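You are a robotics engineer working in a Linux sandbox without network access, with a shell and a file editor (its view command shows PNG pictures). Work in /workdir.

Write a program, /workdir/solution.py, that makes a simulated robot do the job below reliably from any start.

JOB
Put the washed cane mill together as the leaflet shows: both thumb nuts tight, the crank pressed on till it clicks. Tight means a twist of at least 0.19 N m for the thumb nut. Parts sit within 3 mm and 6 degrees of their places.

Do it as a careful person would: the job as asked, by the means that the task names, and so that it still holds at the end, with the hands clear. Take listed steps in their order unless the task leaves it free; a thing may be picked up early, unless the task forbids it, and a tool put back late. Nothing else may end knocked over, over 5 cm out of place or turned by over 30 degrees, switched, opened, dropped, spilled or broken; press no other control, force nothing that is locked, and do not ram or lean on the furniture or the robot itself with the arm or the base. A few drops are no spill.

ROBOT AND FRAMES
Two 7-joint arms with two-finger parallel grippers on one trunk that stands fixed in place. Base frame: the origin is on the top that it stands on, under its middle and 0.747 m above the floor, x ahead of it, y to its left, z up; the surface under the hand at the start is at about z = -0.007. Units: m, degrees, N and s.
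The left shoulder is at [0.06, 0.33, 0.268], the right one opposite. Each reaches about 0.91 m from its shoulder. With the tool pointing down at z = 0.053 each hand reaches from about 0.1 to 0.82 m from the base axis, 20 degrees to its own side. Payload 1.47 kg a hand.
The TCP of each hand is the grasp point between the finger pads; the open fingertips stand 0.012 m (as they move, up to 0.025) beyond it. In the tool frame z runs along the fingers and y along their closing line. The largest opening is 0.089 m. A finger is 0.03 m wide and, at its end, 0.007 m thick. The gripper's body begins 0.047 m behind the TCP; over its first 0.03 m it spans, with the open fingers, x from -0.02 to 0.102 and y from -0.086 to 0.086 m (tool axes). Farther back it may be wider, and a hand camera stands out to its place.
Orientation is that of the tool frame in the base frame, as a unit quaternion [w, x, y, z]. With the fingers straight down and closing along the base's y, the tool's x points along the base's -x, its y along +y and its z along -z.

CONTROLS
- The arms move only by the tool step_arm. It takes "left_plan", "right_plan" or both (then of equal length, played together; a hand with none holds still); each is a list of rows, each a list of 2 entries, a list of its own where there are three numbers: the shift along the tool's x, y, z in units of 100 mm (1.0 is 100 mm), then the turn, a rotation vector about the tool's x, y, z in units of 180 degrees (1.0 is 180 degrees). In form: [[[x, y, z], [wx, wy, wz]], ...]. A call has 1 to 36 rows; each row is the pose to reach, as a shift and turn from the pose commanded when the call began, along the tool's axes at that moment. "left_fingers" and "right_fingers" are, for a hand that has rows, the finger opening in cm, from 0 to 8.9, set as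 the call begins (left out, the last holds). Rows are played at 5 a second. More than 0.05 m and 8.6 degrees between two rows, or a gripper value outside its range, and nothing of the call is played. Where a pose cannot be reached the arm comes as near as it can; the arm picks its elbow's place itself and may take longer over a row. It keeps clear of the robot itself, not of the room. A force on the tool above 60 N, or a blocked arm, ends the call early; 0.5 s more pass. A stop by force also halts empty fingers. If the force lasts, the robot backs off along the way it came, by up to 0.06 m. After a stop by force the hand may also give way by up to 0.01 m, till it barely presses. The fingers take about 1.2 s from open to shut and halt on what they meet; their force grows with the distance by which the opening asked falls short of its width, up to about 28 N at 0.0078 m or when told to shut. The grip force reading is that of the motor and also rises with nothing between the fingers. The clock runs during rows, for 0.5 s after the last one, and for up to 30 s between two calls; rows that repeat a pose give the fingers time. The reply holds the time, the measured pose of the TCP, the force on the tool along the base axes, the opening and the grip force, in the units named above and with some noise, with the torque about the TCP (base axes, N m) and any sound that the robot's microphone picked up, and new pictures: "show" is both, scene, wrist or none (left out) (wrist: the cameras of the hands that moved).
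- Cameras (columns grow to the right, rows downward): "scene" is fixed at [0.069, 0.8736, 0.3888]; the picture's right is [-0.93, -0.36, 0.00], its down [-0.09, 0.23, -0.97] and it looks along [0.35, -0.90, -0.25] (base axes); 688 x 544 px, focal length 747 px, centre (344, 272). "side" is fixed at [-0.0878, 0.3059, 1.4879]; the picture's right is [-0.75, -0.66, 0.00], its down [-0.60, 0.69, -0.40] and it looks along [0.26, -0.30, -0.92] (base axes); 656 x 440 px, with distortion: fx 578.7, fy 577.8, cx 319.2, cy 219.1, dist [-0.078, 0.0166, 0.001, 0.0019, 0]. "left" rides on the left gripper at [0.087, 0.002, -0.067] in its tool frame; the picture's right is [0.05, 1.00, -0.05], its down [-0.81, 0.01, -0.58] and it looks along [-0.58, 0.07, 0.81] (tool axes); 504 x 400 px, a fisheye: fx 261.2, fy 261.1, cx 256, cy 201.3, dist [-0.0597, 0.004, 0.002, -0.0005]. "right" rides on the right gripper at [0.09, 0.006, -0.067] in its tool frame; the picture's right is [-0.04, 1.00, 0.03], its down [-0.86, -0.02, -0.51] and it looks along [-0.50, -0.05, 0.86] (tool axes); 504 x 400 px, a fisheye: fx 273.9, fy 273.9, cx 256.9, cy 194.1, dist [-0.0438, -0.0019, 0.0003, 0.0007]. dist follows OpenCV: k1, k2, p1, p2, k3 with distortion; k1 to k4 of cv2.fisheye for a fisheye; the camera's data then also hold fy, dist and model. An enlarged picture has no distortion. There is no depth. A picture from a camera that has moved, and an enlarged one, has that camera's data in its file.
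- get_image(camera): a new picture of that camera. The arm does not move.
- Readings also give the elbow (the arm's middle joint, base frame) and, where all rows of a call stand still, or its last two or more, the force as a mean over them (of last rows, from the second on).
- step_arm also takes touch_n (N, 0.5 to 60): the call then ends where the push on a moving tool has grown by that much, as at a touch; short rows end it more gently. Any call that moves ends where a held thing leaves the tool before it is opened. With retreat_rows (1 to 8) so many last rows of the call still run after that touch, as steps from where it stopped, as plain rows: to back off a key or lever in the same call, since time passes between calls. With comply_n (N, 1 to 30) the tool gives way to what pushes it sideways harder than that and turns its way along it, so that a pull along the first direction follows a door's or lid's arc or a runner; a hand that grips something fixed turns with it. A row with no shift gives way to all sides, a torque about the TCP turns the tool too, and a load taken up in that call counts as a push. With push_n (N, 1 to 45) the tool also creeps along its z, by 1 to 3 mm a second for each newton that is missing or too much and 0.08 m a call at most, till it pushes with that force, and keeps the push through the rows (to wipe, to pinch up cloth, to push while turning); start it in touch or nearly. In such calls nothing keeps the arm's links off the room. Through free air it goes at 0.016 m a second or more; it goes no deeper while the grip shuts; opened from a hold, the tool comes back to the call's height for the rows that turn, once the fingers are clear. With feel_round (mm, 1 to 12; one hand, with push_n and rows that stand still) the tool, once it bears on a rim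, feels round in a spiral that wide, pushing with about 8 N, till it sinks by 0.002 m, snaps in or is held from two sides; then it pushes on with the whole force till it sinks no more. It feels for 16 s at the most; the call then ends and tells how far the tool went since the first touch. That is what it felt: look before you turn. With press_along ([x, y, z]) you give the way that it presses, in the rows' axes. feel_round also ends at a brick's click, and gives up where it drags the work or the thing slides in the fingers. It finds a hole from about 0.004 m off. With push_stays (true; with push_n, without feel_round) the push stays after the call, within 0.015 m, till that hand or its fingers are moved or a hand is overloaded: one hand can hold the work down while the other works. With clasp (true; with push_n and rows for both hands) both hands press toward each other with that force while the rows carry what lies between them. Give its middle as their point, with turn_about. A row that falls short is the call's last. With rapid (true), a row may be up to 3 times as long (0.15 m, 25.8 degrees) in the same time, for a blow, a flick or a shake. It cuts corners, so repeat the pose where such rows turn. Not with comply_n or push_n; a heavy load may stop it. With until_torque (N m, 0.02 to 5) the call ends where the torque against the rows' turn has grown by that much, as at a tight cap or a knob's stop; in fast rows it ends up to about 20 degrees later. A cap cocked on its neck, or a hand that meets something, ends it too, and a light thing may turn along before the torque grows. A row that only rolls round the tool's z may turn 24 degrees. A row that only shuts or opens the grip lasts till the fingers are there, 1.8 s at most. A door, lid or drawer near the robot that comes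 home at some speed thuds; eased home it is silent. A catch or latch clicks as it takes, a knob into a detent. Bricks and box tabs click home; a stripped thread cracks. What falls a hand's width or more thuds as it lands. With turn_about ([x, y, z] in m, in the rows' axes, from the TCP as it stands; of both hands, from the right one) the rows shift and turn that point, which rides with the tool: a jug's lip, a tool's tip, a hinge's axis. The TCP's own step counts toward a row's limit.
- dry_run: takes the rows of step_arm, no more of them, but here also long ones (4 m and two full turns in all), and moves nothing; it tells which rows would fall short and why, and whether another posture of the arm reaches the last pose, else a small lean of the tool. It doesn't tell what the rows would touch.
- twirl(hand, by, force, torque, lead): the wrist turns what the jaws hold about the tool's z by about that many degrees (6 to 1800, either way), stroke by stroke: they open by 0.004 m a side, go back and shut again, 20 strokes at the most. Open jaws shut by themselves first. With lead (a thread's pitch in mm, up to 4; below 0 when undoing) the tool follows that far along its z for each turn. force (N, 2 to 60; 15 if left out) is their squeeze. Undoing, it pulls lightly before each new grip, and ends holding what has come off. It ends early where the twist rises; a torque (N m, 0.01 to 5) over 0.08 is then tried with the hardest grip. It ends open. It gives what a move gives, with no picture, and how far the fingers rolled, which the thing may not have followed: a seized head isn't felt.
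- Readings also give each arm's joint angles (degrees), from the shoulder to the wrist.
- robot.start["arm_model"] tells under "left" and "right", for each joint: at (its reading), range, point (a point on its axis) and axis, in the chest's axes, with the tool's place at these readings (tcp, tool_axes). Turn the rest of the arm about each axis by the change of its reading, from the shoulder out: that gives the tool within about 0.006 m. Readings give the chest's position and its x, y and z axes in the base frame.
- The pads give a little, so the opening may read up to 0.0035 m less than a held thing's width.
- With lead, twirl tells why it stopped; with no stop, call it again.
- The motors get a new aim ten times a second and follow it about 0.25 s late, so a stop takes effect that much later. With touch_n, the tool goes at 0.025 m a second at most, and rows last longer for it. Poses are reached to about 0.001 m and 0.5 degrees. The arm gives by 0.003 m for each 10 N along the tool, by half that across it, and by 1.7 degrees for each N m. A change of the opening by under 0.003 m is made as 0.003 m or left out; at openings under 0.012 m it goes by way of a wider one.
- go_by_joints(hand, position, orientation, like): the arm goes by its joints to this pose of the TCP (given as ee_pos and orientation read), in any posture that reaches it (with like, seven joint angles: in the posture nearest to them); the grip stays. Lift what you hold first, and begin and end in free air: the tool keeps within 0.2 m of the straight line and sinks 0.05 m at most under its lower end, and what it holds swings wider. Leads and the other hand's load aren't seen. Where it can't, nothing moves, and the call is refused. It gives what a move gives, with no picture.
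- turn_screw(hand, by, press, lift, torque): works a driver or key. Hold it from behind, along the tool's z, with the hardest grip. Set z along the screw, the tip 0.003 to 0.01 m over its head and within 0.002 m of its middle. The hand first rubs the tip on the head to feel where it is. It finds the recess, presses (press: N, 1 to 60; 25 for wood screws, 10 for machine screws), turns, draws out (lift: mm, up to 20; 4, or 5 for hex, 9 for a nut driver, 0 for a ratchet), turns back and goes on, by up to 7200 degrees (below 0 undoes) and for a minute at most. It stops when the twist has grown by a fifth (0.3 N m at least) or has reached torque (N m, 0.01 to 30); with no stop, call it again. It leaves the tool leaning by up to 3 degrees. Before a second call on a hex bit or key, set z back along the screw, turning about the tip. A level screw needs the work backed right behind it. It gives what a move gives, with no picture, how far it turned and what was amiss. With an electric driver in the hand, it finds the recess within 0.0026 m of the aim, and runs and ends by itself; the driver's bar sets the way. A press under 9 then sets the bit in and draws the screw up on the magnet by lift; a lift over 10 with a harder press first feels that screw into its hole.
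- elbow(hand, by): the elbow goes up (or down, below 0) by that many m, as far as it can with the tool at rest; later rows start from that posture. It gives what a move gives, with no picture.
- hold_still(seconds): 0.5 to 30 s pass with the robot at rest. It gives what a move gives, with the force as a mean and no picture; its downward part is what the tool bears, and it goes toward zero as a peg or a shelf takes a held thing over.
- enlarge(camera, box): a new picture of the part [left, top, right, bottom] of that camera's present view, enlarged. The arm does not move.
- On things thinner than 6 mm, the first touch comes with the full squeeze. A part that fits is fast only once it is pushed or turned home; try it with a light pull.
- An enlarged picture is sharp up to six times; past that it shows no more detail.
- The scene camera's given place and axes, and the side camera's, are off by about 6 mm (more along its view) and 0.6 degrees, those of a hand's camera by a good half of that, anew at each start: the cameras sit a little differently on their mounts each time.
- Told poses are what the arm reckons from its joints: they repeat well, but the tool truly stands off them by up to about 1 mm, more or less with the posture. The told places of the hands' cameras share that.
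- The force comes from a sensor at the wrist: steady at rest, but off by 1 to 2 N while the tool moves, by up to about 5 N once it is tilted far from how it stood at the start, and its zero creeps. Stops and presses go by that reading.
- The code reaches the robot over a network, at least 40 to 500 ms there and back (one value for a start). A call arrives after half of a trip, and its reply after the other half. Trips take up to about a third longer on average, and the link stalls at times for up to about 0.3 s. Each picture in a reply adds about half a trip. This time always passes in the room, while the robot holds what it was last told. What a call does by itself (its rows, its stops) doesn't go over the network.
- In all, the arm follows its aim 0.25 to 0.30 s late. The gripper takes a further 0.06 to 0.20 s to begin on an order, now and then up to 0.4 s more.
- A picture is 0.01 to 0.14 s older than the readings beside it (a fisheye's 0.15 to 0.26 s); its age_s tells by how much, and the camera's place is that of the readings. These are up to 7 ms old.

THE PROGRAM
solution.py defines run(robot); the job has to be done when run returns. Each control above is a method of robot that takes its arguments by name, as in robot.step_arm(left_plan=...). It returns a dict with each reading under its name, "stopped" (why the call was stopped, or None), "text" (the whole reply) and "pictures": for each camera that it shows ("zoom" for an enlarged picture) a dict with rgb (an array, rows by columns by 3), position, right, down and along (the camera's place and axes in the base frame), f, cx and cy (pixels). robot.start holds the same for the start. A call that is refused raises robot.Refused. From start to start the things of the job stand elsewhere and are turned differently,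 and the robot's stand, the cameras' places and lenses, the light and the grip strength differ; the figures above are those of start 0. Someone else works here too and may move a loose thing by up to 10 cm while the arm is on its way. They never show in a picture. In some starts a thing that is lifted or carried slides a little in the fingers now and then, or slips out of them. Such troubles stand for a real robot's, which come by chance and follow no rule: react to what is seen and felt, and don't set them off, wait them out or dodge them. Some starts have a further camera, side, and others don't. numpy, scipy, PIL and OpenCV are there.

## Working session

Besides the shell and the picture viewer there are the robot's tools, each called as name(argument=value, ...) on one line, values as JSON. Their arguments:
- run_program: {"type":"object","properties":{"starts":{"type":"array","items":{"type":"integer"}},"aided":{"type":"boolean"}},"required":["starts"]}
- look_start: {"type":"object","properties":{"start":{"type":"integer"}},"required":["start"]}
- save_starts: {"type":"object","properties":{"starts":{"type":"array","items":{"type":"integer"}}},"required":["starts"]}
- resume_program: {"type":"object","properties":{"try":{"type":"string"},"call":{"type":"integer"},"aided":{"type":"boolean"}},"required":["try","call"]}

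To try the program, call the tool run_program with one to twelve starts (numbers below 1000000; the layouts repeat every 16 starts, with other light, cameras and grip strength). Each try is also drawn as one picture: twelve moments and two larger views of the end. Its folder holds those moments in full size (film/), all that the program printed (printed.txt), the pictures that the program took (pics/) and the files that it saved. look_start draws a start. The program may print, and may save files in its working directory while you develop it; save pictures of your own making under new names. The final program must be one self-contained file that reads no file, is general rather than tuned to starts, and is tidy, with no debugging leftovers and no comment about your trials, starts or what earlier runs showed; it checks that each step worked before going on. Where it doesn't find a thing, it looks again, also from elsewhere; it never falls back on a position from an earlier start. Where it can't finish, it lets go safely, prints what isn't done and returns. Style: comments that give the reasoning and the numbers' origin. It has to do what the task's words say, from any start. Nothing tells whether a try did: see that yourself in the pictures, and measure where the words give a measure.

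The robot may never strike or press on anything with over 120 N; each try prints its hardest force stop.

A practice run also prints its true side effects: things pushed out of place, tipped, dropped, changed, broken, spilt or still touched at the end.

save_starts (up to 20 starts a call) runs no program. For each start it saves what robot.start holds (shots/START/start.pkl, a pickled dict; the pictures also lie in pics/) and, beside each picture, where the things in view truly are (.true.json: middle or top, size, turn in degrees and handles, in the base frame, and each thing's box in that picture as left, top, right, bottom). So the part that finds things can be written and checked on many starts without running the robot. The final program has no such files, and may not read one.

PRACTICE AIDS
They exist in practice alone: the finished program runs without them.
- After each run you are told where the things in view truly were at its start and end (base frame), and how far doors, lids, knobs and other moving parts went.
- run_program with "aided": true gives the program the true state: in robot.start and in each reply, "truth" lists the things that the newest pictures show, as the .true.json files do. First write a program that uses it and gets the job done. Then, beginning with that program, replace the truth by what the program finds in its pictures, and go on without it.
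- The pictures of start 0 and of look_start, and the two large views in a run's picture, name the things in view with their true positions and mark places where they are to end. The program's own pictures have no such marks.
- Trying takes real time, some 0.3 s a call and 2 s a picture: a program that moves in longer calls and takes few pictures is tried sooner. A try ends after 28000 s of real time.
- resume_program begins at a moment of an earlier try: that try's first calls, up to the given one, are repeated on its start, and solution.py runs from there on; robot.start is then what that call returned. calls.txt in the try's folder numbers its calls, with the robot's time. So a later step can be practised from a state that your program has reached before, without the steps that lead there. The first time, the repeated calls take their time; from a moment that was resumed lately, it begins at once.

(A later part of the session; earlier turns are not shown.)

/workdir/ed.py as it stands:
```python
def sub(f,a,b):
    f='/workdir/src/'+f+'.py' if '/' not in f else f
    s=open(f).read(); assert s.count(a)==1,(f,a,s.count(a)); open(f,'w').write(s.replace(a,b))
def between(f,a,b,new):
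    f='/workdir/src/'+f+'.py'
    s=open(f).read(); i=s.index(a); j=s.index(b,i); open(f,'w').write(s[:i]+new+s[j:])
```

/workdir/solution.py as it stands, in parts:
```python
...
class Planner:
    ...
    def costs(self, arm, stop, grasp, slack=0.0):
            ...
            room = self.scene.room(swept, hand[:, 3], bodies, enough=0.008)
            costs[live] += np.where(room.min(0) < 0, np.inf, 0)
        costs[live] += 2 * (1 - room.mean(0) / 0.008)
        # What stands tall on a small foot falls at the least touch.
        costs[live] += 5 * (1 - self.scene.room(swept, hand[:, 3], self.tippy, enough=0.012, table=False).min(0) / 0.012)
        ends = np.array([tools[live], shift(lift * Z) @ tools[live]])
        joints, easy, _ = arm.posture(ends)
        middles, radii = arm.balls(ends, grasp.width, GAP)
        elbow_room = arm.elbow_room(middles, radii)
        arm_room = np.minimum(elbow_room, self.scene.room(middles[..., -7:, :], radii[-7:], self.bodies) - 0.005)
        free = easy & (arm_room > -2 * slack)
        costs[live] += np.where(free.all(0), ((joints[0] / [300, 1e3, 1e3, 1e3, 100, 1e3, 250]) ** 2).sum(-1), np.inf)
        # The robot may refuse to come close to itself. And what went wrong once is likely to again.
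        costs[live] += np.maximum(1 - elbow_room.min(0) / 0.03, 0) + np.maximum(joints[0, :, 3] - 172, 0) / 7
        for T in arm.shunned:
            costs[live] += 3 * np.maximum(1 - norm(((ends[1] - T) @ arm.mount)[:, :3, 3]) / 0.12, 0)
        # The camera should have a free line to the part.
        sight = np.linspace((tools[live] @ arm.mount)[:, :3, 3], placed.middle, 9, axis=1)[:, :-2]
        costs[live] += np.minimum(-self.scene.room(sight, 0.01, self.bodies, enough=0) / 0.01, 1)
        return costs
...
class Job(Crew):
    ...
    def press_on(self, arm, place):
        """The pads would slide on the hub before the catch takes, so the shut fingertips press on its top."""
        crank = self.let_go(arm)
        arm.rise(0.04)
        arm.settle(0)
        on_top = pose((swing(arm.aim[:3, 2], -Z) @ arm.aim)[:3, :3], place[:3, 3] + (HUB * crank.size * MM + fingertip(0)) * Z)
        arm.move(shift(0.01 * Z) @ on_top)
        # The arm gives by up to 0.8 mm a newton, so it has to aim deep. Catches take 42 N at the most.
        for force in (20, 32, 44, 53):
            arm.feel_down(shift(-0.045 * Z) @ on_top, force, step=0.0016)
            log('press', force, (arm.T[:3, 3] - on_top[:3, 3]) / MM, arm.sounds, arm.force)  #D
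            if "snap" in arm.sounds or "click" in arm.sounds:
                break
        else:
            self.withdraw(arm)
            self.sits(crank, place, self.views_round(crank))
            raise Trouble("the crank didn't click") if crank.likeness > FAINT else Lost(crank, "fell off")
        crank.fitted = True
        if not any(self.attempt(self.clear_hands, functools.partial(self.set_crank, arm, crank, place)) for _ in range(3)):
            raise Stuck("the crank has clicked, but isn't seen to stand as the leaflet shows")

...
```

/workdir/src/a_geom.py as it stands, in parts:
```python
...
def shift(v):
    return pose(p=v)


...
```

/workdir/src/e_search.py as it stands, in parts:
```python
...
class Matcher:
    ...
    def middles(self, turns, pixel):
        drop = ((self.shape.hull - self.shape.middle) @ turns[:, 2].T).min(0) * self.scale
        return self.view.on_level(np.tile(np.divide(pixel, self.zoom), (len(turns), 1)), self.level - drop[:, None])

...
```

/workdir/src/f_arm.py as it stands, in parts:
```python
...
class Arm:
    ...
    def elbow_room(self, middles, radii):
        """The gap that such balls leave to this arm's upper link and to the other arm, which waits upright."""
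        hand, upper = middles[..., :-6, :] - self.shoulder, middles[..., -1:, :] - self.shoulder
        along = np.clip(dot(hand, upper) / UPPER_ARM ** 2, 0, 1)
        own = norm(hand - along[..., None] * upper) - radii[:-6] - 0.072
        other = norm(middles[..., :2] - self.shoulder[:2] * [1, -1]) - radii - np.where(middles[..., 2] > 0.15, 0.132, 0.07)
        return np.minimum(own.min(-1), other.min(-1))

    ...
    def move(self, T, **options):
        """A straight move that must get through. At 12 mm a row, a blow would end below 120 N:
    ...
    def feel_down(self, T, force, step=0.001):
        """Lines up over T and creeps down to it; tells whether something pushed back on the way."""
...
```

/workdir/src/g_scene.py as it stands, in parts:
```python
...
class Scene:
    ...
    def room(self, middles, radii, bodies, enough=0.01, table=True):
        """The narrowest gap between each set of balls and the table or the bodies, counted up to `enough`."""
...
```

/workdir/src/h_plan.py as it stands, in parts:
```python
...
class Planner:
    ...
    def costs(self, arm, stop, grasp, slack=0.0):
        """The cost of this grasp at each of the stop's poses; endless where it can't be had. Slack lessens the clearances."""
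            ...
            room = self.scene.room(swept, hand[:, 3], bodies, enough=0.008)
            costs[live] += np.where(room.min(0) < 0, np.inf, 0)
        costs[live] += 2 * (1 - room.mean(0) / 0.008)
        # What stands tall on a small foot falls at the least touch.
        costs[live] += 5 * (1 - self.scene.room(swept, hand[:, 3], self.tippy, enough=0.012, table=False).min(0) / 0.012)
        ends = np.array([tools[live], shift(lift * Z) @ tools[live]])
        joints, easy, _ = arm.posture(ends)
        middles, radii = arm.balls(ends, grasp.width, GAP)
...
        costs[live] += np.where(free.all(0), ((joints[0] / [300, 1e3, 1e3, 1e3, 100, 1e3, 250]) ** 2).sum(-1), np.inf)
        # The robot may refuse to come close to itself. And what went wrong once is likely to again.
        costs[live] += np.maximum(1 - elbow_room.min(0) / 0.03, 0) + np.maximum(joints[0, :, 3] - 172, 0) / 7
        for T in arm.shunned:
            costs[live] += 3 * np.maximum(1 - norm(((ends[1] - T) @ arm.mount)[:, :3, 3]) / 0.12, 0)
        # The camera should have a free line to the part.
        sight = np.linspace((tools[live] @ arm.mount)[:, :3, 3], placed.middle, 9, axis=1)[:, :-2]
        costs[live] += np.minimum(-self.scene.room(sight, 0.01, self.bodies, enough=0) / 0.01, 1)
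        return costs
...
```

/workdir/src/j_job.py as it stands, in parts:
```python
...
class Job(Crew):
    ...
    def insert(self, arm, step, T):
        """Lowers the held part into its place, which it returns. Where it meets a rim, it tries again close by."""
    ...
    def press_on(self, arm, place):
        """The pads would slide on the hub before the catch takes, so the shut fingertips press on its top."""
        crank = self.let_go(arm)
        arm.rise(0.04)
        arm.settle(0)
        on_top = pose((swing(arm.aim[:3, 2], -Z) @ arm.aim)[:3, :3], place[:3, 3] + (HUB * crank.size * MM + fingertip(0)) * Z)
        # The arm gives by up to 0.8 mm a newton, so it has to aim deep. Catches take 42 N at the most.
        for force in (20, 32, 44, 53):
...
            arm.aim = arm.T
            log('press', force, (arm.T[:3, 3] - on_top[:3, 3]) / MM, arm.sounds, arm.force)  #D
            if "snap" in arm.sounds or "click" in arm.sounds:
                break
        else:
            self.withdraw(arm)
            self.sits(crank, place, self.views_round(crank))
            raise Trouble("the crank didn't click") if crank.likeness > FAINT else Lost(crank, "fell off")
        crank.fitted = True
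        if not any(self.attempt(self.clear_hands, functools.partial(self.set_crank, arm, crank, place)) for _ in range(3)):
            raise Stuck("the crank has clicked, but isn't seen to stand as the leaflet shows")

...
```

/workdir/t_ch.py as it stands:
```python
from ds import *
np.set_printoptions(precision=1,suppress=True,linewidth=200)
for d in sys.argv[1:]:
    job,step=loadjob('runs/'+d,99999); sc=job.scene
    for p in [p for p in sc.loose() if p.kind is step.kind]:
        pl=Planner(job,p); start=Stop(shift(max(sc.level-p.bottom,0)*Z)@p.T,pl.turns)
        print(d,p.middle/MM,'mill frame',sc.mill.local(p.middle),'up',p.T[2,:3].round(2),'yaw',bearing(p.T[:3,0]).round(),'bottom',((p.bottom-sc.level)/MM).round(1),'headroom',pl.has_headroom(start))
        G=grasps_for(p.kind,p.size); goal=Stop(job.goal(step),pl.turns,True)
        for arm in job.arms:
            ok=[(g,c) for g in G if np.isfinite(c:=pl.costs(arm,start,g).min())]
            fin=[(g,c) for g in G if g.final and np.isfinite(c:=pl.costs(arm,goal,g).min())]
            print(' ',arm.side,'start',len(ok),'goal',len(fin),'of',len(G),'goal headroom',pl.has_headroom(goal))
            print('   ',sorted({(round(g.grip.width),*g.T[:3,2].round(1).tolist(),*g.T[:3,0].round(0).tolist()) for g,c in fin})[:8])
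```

```bash
cd /workdir && export OPENBLAS_NUM_THREADS=1; cat > /tmp/e5.py <<'E'
import sys; sys.path.insert(0,'/workdir')
from ed import *
sub('h_plan',"""        elbow_room = arm.elbow_room(middles, radii)
        arm_room = np.minimum(elbow_room, self.scene.room(middles[..., -7:, :], radii[-7:], self.bodies) - 0.005)
        free = easy & (arm_room > -2 * slack)
""","""        elbow_room, camera_room = arm.elbow_room(middles, radii), self.scene.room(middles[..., -7:, :], radii[-7:], self.bodies)
        free = easy & (np.minimum(elbow_room, camera_room) > 0.001 - 1.5 * slack)
        costs[live] += 2 * (1 - camera_room.min(0) / 0.01)
""")
sub('j_job',"""        arm.move(shift(0.01 * Z) @ on_top)
""","")
sub('j_job',"""            arm.feel_down(shift(-0.045 * Z) @ on_top, force, step=0.0016)
""","""            arm.move(shift(0.008 * Z) @ on_top)
            arm.feel_down(shift(-0.045 * Z) @ on_top, force, step=0.0015)
            arm.aim = arm.T
""")
E
python3 /tmp/e5.py; python3 t_ch.py 033_start27 033_start15 | cut -c1-150; awk '/== carry.*chute/{f=1} /== carry top/{f=0} f' runs/033_start12/log.txt | grep -v -E ' home | pressed | review |host' | cut -c1-150 | sed -n '1,75p'
```

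```text
033_start27 [ 396.9 -762.1    9.3] mill frame [513.6 117.1   8.1] up [0.  0.3 0.9] yaw 22.0 bottom -0.9 headroom True
  left start 0 goal 0 of 3056 goal headroom True
    []
  right start 109 goal 0 of 3056 goal headroom True
    []
033_start15 [ 380.7 -635.8   14.6] mill frame [414.9  60.1  20.3] up [ 0.  -0.1  1. ] yaw 12.0 bottom 6.2 headroom True
  left start 0 goal 2 of 3056 goal headroom True
    [(26, 0.0, 0.0, -1.0, 0.0, 1.0, 0.0)]
  right start 451 goal 0 of 3056 goal headroom True
    []
[828s c529 cpu90] == carry chute in the small slot | chute [ 458.59 -295.9    10.56] right cost 5.28 w 26.4 lean 11.66 0.03 final
[837s c535 cpu90] locate chute 0.84 241 [ 0.24 -0.58  1.01] tilt 11.93 z 0.61
[842s c537 cpu90] locate chute 0.69 186 [-0.01 -1.11  0.17] tilt 9.58 z 1.07
[842s c537 cpu90] TROUBLE the chute lies otherwise than it seemed
[846s c538 cpu91] == carry chute in the small slot | chute [ 458.82 -297.58   11.74] right cost 5.3 w 26.4 lean 9.58 0.03 final
[849s c544 cpu91] locate chute 0.79 167 [0.2  0.92 0.22] tilt 11.34 z 1.06
[854s c546 cpu91] locate chute 0.72 190 [-0.11 -0.89 -0.25] tilt 9.6 z 1.04
[859s c549 cpu91] closed 26.9 for 26.88 [ 0.5 -0.5 -0.2]
[864s c551 cpu91] hold 0.8 107 [-0.9   0.42  1.41] [ 0.11  0.54 -0.24]
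[871s c554 cpu91] hold 0.84 102 [-0.22 -0.06  0.23] [-0.07 -0.33 -0.12]
[876s c557 cpu91] hold 0.83 103 [-0.11 -0.25  0.41] [ 0.08 -0.01  0.6 ]
[878s c559 cpu91] try (0, 0)
[880s c560 cpu91] in (0, 0) [-0.62  0.08 14.19] [-0.01 -0.1  -1.1 ]
[882s c561 cpu91] in (0, 0) [-0.73  0.66 14.26] [-0.11 -0.3  -0.5 ]
[882s c562 cpu91] hold 0.76 104 [ 0.63  0.06 -0.47] [0.09 0.22 0.07]
[883s c564 cpu91] hold 0.76 103 [-0.11 -0.15  0.2 ] [ 0.05  0.07 -0.03]
[885s c566 cpu91] try (1, 0)
[887s c567 cpu91] in (0, 0) [ 0.28  0.81 14.93] [ 0.29 -0.7  -0.7 ]
[889s c568 cpu91] in (0, 0) [ 0.27  0.31 14.93] [-0.11 -0.2  -0.9 ]
[889s c569 cpu91] hold 0.81 103 [ 0.33 -0.15  0.13] [ 0.04 -0.03  0.03]
[890s c571 cpu91] hold 0.76 103 [-0.04 -0.14 -0.16] [ 0.02 -0.   -0.04]
[892s c573 cpu91] try (-1, 0)
[894s c574 cpu91] in (0, 0) [-2.    0.17 15.01] [-0.31 -0.1  -0.8 ]
[896s c575 cpu91] in (0, 0) [-0.89  0.76 14.81] [ 0.19  0.1  -1.  ]
[896s c576 cpu92] hold 0.78 103 [-0.18 -0.06  0.08] [0.05 0.03 0.01]
[897s c578 cpu92] hold 0.76 104 [ 0.13  0.06 -0.07] [-0.04 -0.02 -0.  ]
[899s c580 cpu92] try (2, 0)
[901s c581 cpu92] in (0, 0) [ 2.26  0.59 13.97] [ 0.8  -0.71  0.08]
[903s c582 cpu92] in (0, 0) [ 2.16  0.69 13.97] [ 0.7  -0.7  -0.01]
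[903s c583 cpu92] hold 0.77 103 [-0.09 -0.21 -0.12] [-0.02  0.01  0.02]
[904s c585 cpu92] hold 0.76 103 [-0.13  0.03  0.23] [ 0.02 -0.03 -0.03]
[906s c587 cpu92] try (-2, 0)
[908s c588 cpu92] in (0, 0) [-2.53  0.41 15.14] [-0.01 -0.19 -0.7 ]
[910s c589 cpu92] in (0, 0) [-2.92  0.71 15.14] [-0.21 -0.29 -0.9 ]
[910s c590 cpu92] hold 0.82 103 [-0.1   0.23  0.02] [ 0.04  0.01 -0.02]
[911s c592 cpu92] hold 0.77 103 [-0.38 -0.01  0.12] [0.03 0.08 0.03]
[913s c594 cpu92] try (0.5, 0.9)
[915s c595 cpu92] in (0, 0) [-0.7   2.57 14.85] [ 0.09  0.01 -1.1 ]
[916s c596 cpu92] in (0, 0) [-0.2   2.46 14.75] [ 0.1   0.21 -0.7 ]
[916s c597 cpu92] hold 0.83 103 [ 0.39 -0.1  -0.18] [-0.02 -0.07  0.04]
[918s c599 cpu92] hold 0.79 103 [-0.12  0.16  0.09] [-0.01  0.02 -0.08]
[920s c601 cpu92] try (0.5, -0.9)
[922s c602 cpu92] in (0, 0) [ 0.31 -0.15 14.88] [-0.11 -0.2  -0.7 ]
[923s c603 cpu92] in (0, 0) [ 0.01  0.16 14.98] [-0.41 -0.2  -0.5 ]
[923s c604 cpu92] hold 0.79 103 [ 0.21 -0.11  0.22] [0.03 0.01 0.08]
[925s c606 cpu92] hold 0.74 103 [ 0.34 -0.15  0.09] [-0.04 -0.01 -0.02]
[926s c608 cpu92] try (-0.5, 0.9)
[928s c609 cpu92] in (0, 0) [-0.45  1.03 15.01] [-0.   0.4 -0.6]
[930s c610 cpu92] in (0, 0) [-1.25  1.13 15.01] [ 0.1  0.4 -0.5]
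[930s c611 cpu92] hold 0.8 103 [0.15 0.1  0.14] [-0.06 -0.04 -0.01]
[932s c613 cpu92] hold 0.75 103 [ 0.06 -0.16 -0.02] [ 0.06  0.04 -0.  ]
[933s c615 cpu92] try (-0.5, -0.9)
[936s c616 cpu92] in (0, 0) [-1.01 -0.58 14.95] [ 0.19 -0.09 -1.2 ]
[937s c617 cpu92] in (0, 0) [-1.7  -0.27 14.95] [ 0.09  0.11 -0.9 ]
[937s c618 cpu92] hold 0.76 103 [-0.18  0.11 -0.09] [-0.04 -0.05  0.04]
[938s c620 cpu92] hold 0.75 104 [-0.12  0.19 -0.08] [ 0.05  0.06 -0.03]
[940s c622 cpu92] try (1.5, 0.9)
[942s c623 cpu92] in (0, 0) [ 0.32  1.73 14.74] [-0.11 -0.4  -0.3 ]
[944s c624 cpu92] in (0, 0) [ 0.98  1.65 14.77] [-0.41 -0.19 -0.8 ]
[944s c625 cpu92] hold 0.84 103 [-0.26 -0.09 -0.02] [-0.01 -0.08 -0.02]
[945s c627 cpu92] hold 0.8 103 [-0.25  0.31 -0.17] [0.   0.01 0.  ]
[947s c629 cpu93] try (1.5, -0.9)
[949s c630 cpu93] in (0, 0) [ 1.    0.03 14.9 ] [-0.71  0.11 -1.09]
[951s c631 cpu93] in (0, 0) [ 0.3   0.08 14.6 ] [-0.11  0.01 -1.  ]
[951s c632 cpu93] hold 0.77 103 [-0.11  0.17 -0.18] [0.05 0.08 0.06]
[952s c634 cpu93] hold 0.77 103 [-0.41  0.17  0.03] [-0.05 -0.04 -0.05]
[954s c636 cpu93] try (-1.5, 0.9)
[956s c637 cpu93] in (0, 0) [-2.26  1.19 14.9 ] [ 0.18 -0.5  -1.4 ]
[958s c638 cpu93] in (0, 0) [-2.44  1.21 14.94] [ 0.19  0.1  -1.  ]
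[958s c639 cpu93] hold 0.82 103 [ 0.07  0.13 -0.05] [-0.03 -0.03  0.02]
[959s c641 cpu93] hold 0.76 103 [ 0.12 -0.01 -0.11] [-0.06  0.02 -0.11]
[961s c643 cpu93] try (-1.5, -0.9)
[963s c644 cpu93] in (0, 0) [-2.95 -0.4  14.84] [ 0.7  -0.11 -0.3 ]
[965s c645 cpu93] in (0, 0) [-3.15 -0.5  14.84] [ 0.5   0.29 -0.1 ]
[965s c646 cpu93] hold 0.74 103 [ 0.36 -0.39 -0.05] [0.09 0.03 0.1 ]
```

```bash
cd /workdir && wc -l src/*
```

```text
    86 src/a_geom.py
   214 src/b_solids.py
   157 src/c_parts.py
   137 src/d_vision.py
   173 src/e_search.py
   261 src/f_arm.py
   167 src/g_scene.py
   185 src/h_plan.py
   176 src/i_crew.py
   422 src/j_job.py
  1978 total
```

```bash
cd /workdir && cat src/c_parts.py
```

```text
# ----------------------------------------------------------------------------
# The kit's drawings, measured from enlarged pictures, in millimetres at size 1.
# The mill's frame: origin on the table under the middle roller, x toward the
# cup's end, y toward the back. Each part is drawn upright, as it is fitted.
# ----------------------------------------------------------------------------

DECK, POST_TOP, STUD_TOP, SEAT_FLOOR = 47.3, 130.45, 155.5, 3.7
ROLLERS_X, POSTS_X = (0.0, -54.0, 54.0), (-106.1, 106.1)
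SEAT, FEED_SLOT, CHUTE_SLOT = (56.8, -102.3), (-27.05, -42.7, 33.3), (56.9, -53.2, 30.2)
SHANK, FLANGE, STUB, PLATE, CUP_HEIGHT, SPIGOT = 11.32, 7.62, 14.95, 11.2, 30.1, 9.8
SLOT_DEPTH, HUB, HUB_BORE, BOARD, TEETH = 14.05, 21.5, 17.5, 5.7, 14


def socket(x, y, z, half_length):
    """The walls of a slot, the pillar under them, and the slot itself."""
    across = (x - half_length - 3.6, x + half_length + 3.6)
    return ([box(across, (y - 6.55, y + 6.55), (z, z + SLOT_DEPTH)), box(across, (y - 6.55, -40), (4, z), drawn=False)],
            slot((x - half_length, x + half_length), (y - 2.95, y + 2.95), (z, z + SLOT_DEPTH)))


def mill_shape():
    (feed_walls, feed_slot), (chute_walls, chute_slot) = socket(*FEED_SLOT, 24.2), socket(*CHUTE_SLOT, 10.17)
    post = [(0, DECK), (9.42, DECK), (9.42, POST_TOP), (3.74, POST_TOP), (3.74, 153.5), (2.8, STUD_TOP), (0, STUD_TOP)]
    seat = [(0, 0), (32.14, 0), (32.14, 10.4), (27.16, 10.4), (25.27, 8.45), (25.27, SEAT_FLOOR), (0, SEAT_FLOOR)]
    return Shape([box((-121.2, 121.2), (-35.95, 34.1), (2, DECK)), box((-128.3, 128.3), (-59.2, 38.4), (0, 4.2)),
                  box((-121.2, 121.2), (-47.3, -30), (2, 33.2)), box((-89.6, 89.6), (29.3, 33.7), (42, 52.85)),
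                  *feed_walls, *chute_walls, Lathe(seat, shift((*SEAT, 0))),
                  *(Lathe(post, shift((x, 0, 0))) for x in POSTS_X)],
                 [feed_slot, chute_slot, *(bore(9.8, 34.2, DECK, x) for x in ROLLERS_X)], step=3.5)


def roller_shape(height):
    tooth = [(x, side * y, z) for x, y in ((22.5, 2.8), (29.37, 1.5)) for side in (-1, 1) for z in (77.3, 83.4)]
    return Shape([Lathe([(0, 0), (4.5, 0), (5.63, 1.2), (5.63, STUB), (22.6, STUB), (23.6, 15.85), (23.6, 72.8),
                         (23.25, 88.0), (5.63, 88.0), (5.63, height - 1.2), (4.5, height), (0, height)]),
                  Convex(tooth + [(22.5, 0, 72.6), (22.5, 0, 88.1)], copies=TEETH)], step=2.5)


def chute_shape():
    slope = shift((0, 1.2, 14.5)) @ turn(X, 3.0)
    return Shape([box((-9.5, 9.5), (-1.9, 1.9), (0, 15)), box((-13.2, 13.2), (-42.0, 14.3), (0, 1.9), slope),
                  *(box(x, (-42.0, 14.3), (0, 11.8), slope) for x in ((-13.2, -11.35), (11.35, 13.2)))])


class Grip:
    """Where the pads may go: their closing line, the width there, and the patch between two corners
    that they bear on. Only a final grip serves to fit the part; the others serve to turn it over.
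    What is to be screwed or pressed on must be held with the tool on its axis."""

    def __init__(self, closing, width, corner, opposite, final=True, on_axis=False, cost=0.0):
        self.closing, self.width, self.final, self.on_axis, self.cost = unit(closing), width, final, on_axis, cost
        self.corners = np.array([corner, opposite], float)

    def serves_to_fit(self, tool):
        return self.final and (not self.on_axis or tool[2, 2] < -0.999 and norm(tool[:2, 3]) < 0.002)


class Kind:
    """A sort of part. rests: its directions that may point up as it is laid on the table; falls: further ones after a fall.
    turns: into how many equal turns round its z it looks the same (0: it is round)."""

    def __init__(self, name, count, shape, colours, turns, rests, falls=(), grips=()):
        self.name, self.count, self.shape, self.colours = name, count, shape, colours
        self.turns, self.grips = turns, grips
        self.rests, self.falls = ([turn(Y, 180) if angle(up, -Z) < 1 else swing(up, Z) for up in ups] for ups in (rests, falls))


def roller(name, count, height):
    return Kind(name, count, roller_shape(height), ("brown", "grey"), TEETH, [Z, (1, 0, 0.086)], [],
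                [Grip(Y, 11.3, (0, 0, 90), (0, 0, height - 1.5)), Grip(Y, 47.2, (0, 0, 35), (0, 0, 68), cost=0.5)])


MILL = Kind("mill", 1, mill_shape(), ("green",), 1, [Z])
BUSH = Kind("bush", 6, Shape([Lathe([(6.15, 0), (8.38, 0), (9.46, 1.1), (9.46, SHANK), (13.23, SHANK), (13.23, 18.94),
                                     (7.35, 18.94), (6.15, 17.7)])], step=1.5),
            ("yellow",), 0, [Z, X, (1, 0, 0.37)], [-Z],
            [Grip(Y, 26.5, (0, 0, SHANK), (0, 0, 18.9)), Grip(Y, 18.9, (0, 0, 1), (0, 0, 10), final=False)])
LONG_ROLLER, SHORT_ROLLER = roller("long-axle roller", 1, 137.1), roller("short-axle roller", 2, 112.6)
FEED_PLATE = Kind("feed plate", 1, Shape([box((-23.57, 23.57), (-2.33, 2.33), (0, 69.9))],
                                         [bore(15.2, -2.33, 2.33, 0, 43.4, turn(X, 90))]),
                  ("red",), 2, [Z], [Y, X, -Z],
                  [Grip(Y, 4.7, (-20, 0, 56), (20, 0, 69.9)), Grip(X, 47.1, (0, -2.3, 46), (0, 2.3, 69.9)),
                   Grip(Y, 4.7, (-22, 0, 2), (22, 0, 28), final=False), Grip(X, 47.1, (0, -2.3, 12), (0, 2.3, 32), final=False)])
CUP = Kind("cup", 1, Shape([Lathe([(0, 0), (23.45, 0), (24.63, 1.35), (24.63, CUP_HEIGHT), (21.47, CUP_HEIGHT),
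                                   (21.47, 3.9), (0, 3.9)])]),
           ("grey",), 0, [Z], [-Z, X],
           [Grip(Y, 49.3, (0, 0, 13), (0, 0, CUP_HEIGHT)), Grip(Y, 49.3, (0, 0, 2), (0, 0, 18), final=False)])
STRAINER = Kind("strainer", 1, Shape([Lathe([(0, 0), (18.6, 0), (20.75, 1.73), (20.75, SPIGOT), (25.92, SPIGOT),
                                             (25.92, 18.37), (17.8, 18.37), (17.8, 2.6), (0, 2.6)])]),
                ("yellow",), 0, [Z], [-Z, X],
                [Grip(Y, 52.0, (0, 0, SPIGOT), (0, 0, 18.37)), Grip(Y, 41.5, (0, 0, 1.7), (0, 0, 9), final=False)])
CHUTE = Kind("chute", 1, chute_shape(), ("grey",), 1, [(0, 0.316, 1)], [X, -X, (0, 0.052, -1)],
             [Grip(X, 26.4, (0, -30, 14), (0, -2, 25)), Grip((0, 1, 0.052), 56.3, (-13, -12.8, 14), (13, -13.4, 25), final=False)])
TOP_PLATE = Kind("top plate", 1, Shape([box((-121.2, 121.2), (-19.8, 19.8), (0, PLATE))],
                                       [*(bore(10.1, 0, PLATE, x) for x in ROLLERS_X),
                                        *(bore(4.58, 0, PLATE, x) for x in POSTS_X)], step=3),
                 ("green",), 2, [Z], [], [Grip(Y, 39.7, (-16, 0, 0), (16, 0, PLATE))])
NUT = Kind("thumb nut", 2, Shape([Lathe([(4.05, 0), (8.4, 0), (8.4, 4.9), (13.45, 4.9), (13.45, 15.17), (4.05, 15.17)])],
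                                 step=1.5),
           ("grey",), 0, [Z], [-Z, X],
           [Grip(Y, 28.2, (0, 0, 4.9), (0, 0, 15.1), on_axis=True), Grip(Y, 16.8, (0, 0, 0), (0, 0, 4.4), final=False)])
CRANK = Kind("crank", 1, Shape([Lathe([(7.3, 0), (12.27, 0), (12.27, HUB), (0, HUB), (0, HUB_BORE), (6, HUB_BORE), (6, 1.3)]),
                                box((9, 111.9), (-6.95, 6.95), (8.0, 15.3)),
                                Lathe([(0, 15.3), (9.45, 15.3), (9.45, 56.4), (6.6, 59.2), (0, 59.2)], shift((102.6, 0, 0)))]),
             ("red", "brown"), 1, [(-0.028, 1, 0), (-0.028, -1, 0), (-0.08, 0, 1)], [],
             [Grip(Y, 24.5, (0, 0, 3), (0, 0, HUB), on_axis=True), Grip(X, 18.9, (102.6, 0, 22), (102.6, 0, 56), final=False),
              Grip(Z, 7.4, (35, -7, 11.65), (70, 7, 11.65), final=False)])
KINDS = (BUSH, LONG_ROLLER, SHORT_ROLLER, FEED_PLATE, CUP, STRAINER, CHUTE, TOP_PLATE, NUT, CRANK)


class Step:
    """One part's place in the mill's frame, how far above that it can meet a rim,
    and how proud of it it may seem while still in the hand (mm; the job allows 3 in the end)."""

    def __init__(self, kind, where, place, *rims, proud=2.2):
        self.kind, self.name, self.place, self.rims, self.proud = kind, f"{kind.name} {where}", np.array(place), np.array(rims), proud
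        self.snug = kind in (BUSH, FEED_PLATE, CHUTE)     # too light to sink home in a close fit
        self.part = None    # the part, once it is seen to sit there


def leaflet():
    sides, plate_top = ("middle", "left", "right"), POST_TOP + PLATE
    roller_foot = DECK + FLANGE - STUB
    rollers = list(zip((LONG_ROLLER, SHORT_ROLLER, SHORT_ROLLER), sides, ROLLERS_X))
    return [*(Step(BUSH, f"in the base ({side})", (x, 0, DECK - SHANK), SHANK) for _, side, x in rollers),
            *(Step(kind, f"in its bush ({side})", (x, 0, roller_foot), STUB) for kind, side, x in rollers),
            Step(FEED_PLATE, "in the wide slot", FEED_SLOT, SLOT_DEPTH, proud=5),
            Step(CUP, "in its seat", (*SEAT, SEAT_FLOOR), 7),
            Step(STRAINER, "on the cup", (*SEAT, SEAT_FLOOR + CUP_HEIGHT - SPIGOT), SPIGOT),
            Step(CHUTE, "in the small slot", CHUTE_SLOT, SLOT_DEPTH, proud=5),
            Step(TOP_PLATE, "on the posts", (0, 0, POST_TOP), STUD_TOP - POST_TOP),
            *(Step(BUSH, f"in the top plate ({side})", (x, 0, plate_top - SHANK),
                   roller_foot + kind.shape.high[2] - plate_top + SHANK, SHANK) for kind, side, x in rollers),
            *(Step(NUT, f"tight on its stud ({side})", (x, 0, plate_top), STUD_TOP - plate_top, proud=10.5)
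              for side, x in zip(sides[1:], POSTS_X)),
            Step(CRANK, "clicked onto the long axle", (0, 0, roller_foot + LONG_ROLLER.shape.high[2] - HUB_BORE), HUB_BORE, proud=5)]


# What is fixed to the table round the mill, in the mill's frame. The two draining boards grow with the kit,
# about middles that stay put.
BOARDS = (
    ((-291.2, -19.3, 0),
     Shape([box((-118.5, 118.5), (-90.2, 90.2), (-20, BOARD)), box((-118.5, 118.5), (27.8, 84.8), (3, 22))], step=5)),
    ((308.1, 17.3, 0),
     Shape([box((-133, 134.5), (-105.5, 107.5), (-20, BOARD)), box((-35.3, -12), (51.5, 79.6), (3, 13.4)),
            box((104, 130), (82.1, 95.1), (3, 19.8)), box((106, 124.4), (52.5, 59.7), (3, 20.3)),
            box((-87.4, -78), (-105, -56), (3, 15.1)), box((73.6, 83), (-105, -56), (3, 15.1)),
            box((20.5, 77.2), (58.6, 72.5), (3, 18.9))], [slot((24, 73.7), (62.1, 69.1), (BOARD, 18.9))], step=5)))
WALL = Shape([box((-1000, 1000), (440, 540), (0, 1200))], step=50)
LEAFLET_SECTION = ((0, 0), (154, 275), (170, 0))     # its stand, from the foot back and up
TABLE_X, TABLE_Y = (-630, 620), (-400, 420)
# The robot's own feet, columns and camera pole, in the base frame.
STANDS = (*(Shape([box((-25, 145), (y - 63, y + 63), (-10, 10)), rod(64, 0, 330, 60, y)], step=10) for y in (-330, 330)),
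          Shape([rod(60, -10, 40), Convex([(x + back, y, z) for x in (-35, 35) for y in (-30, 30)
                                           for back, z in ((0, 0), (-95, 820))])], step=10))
```

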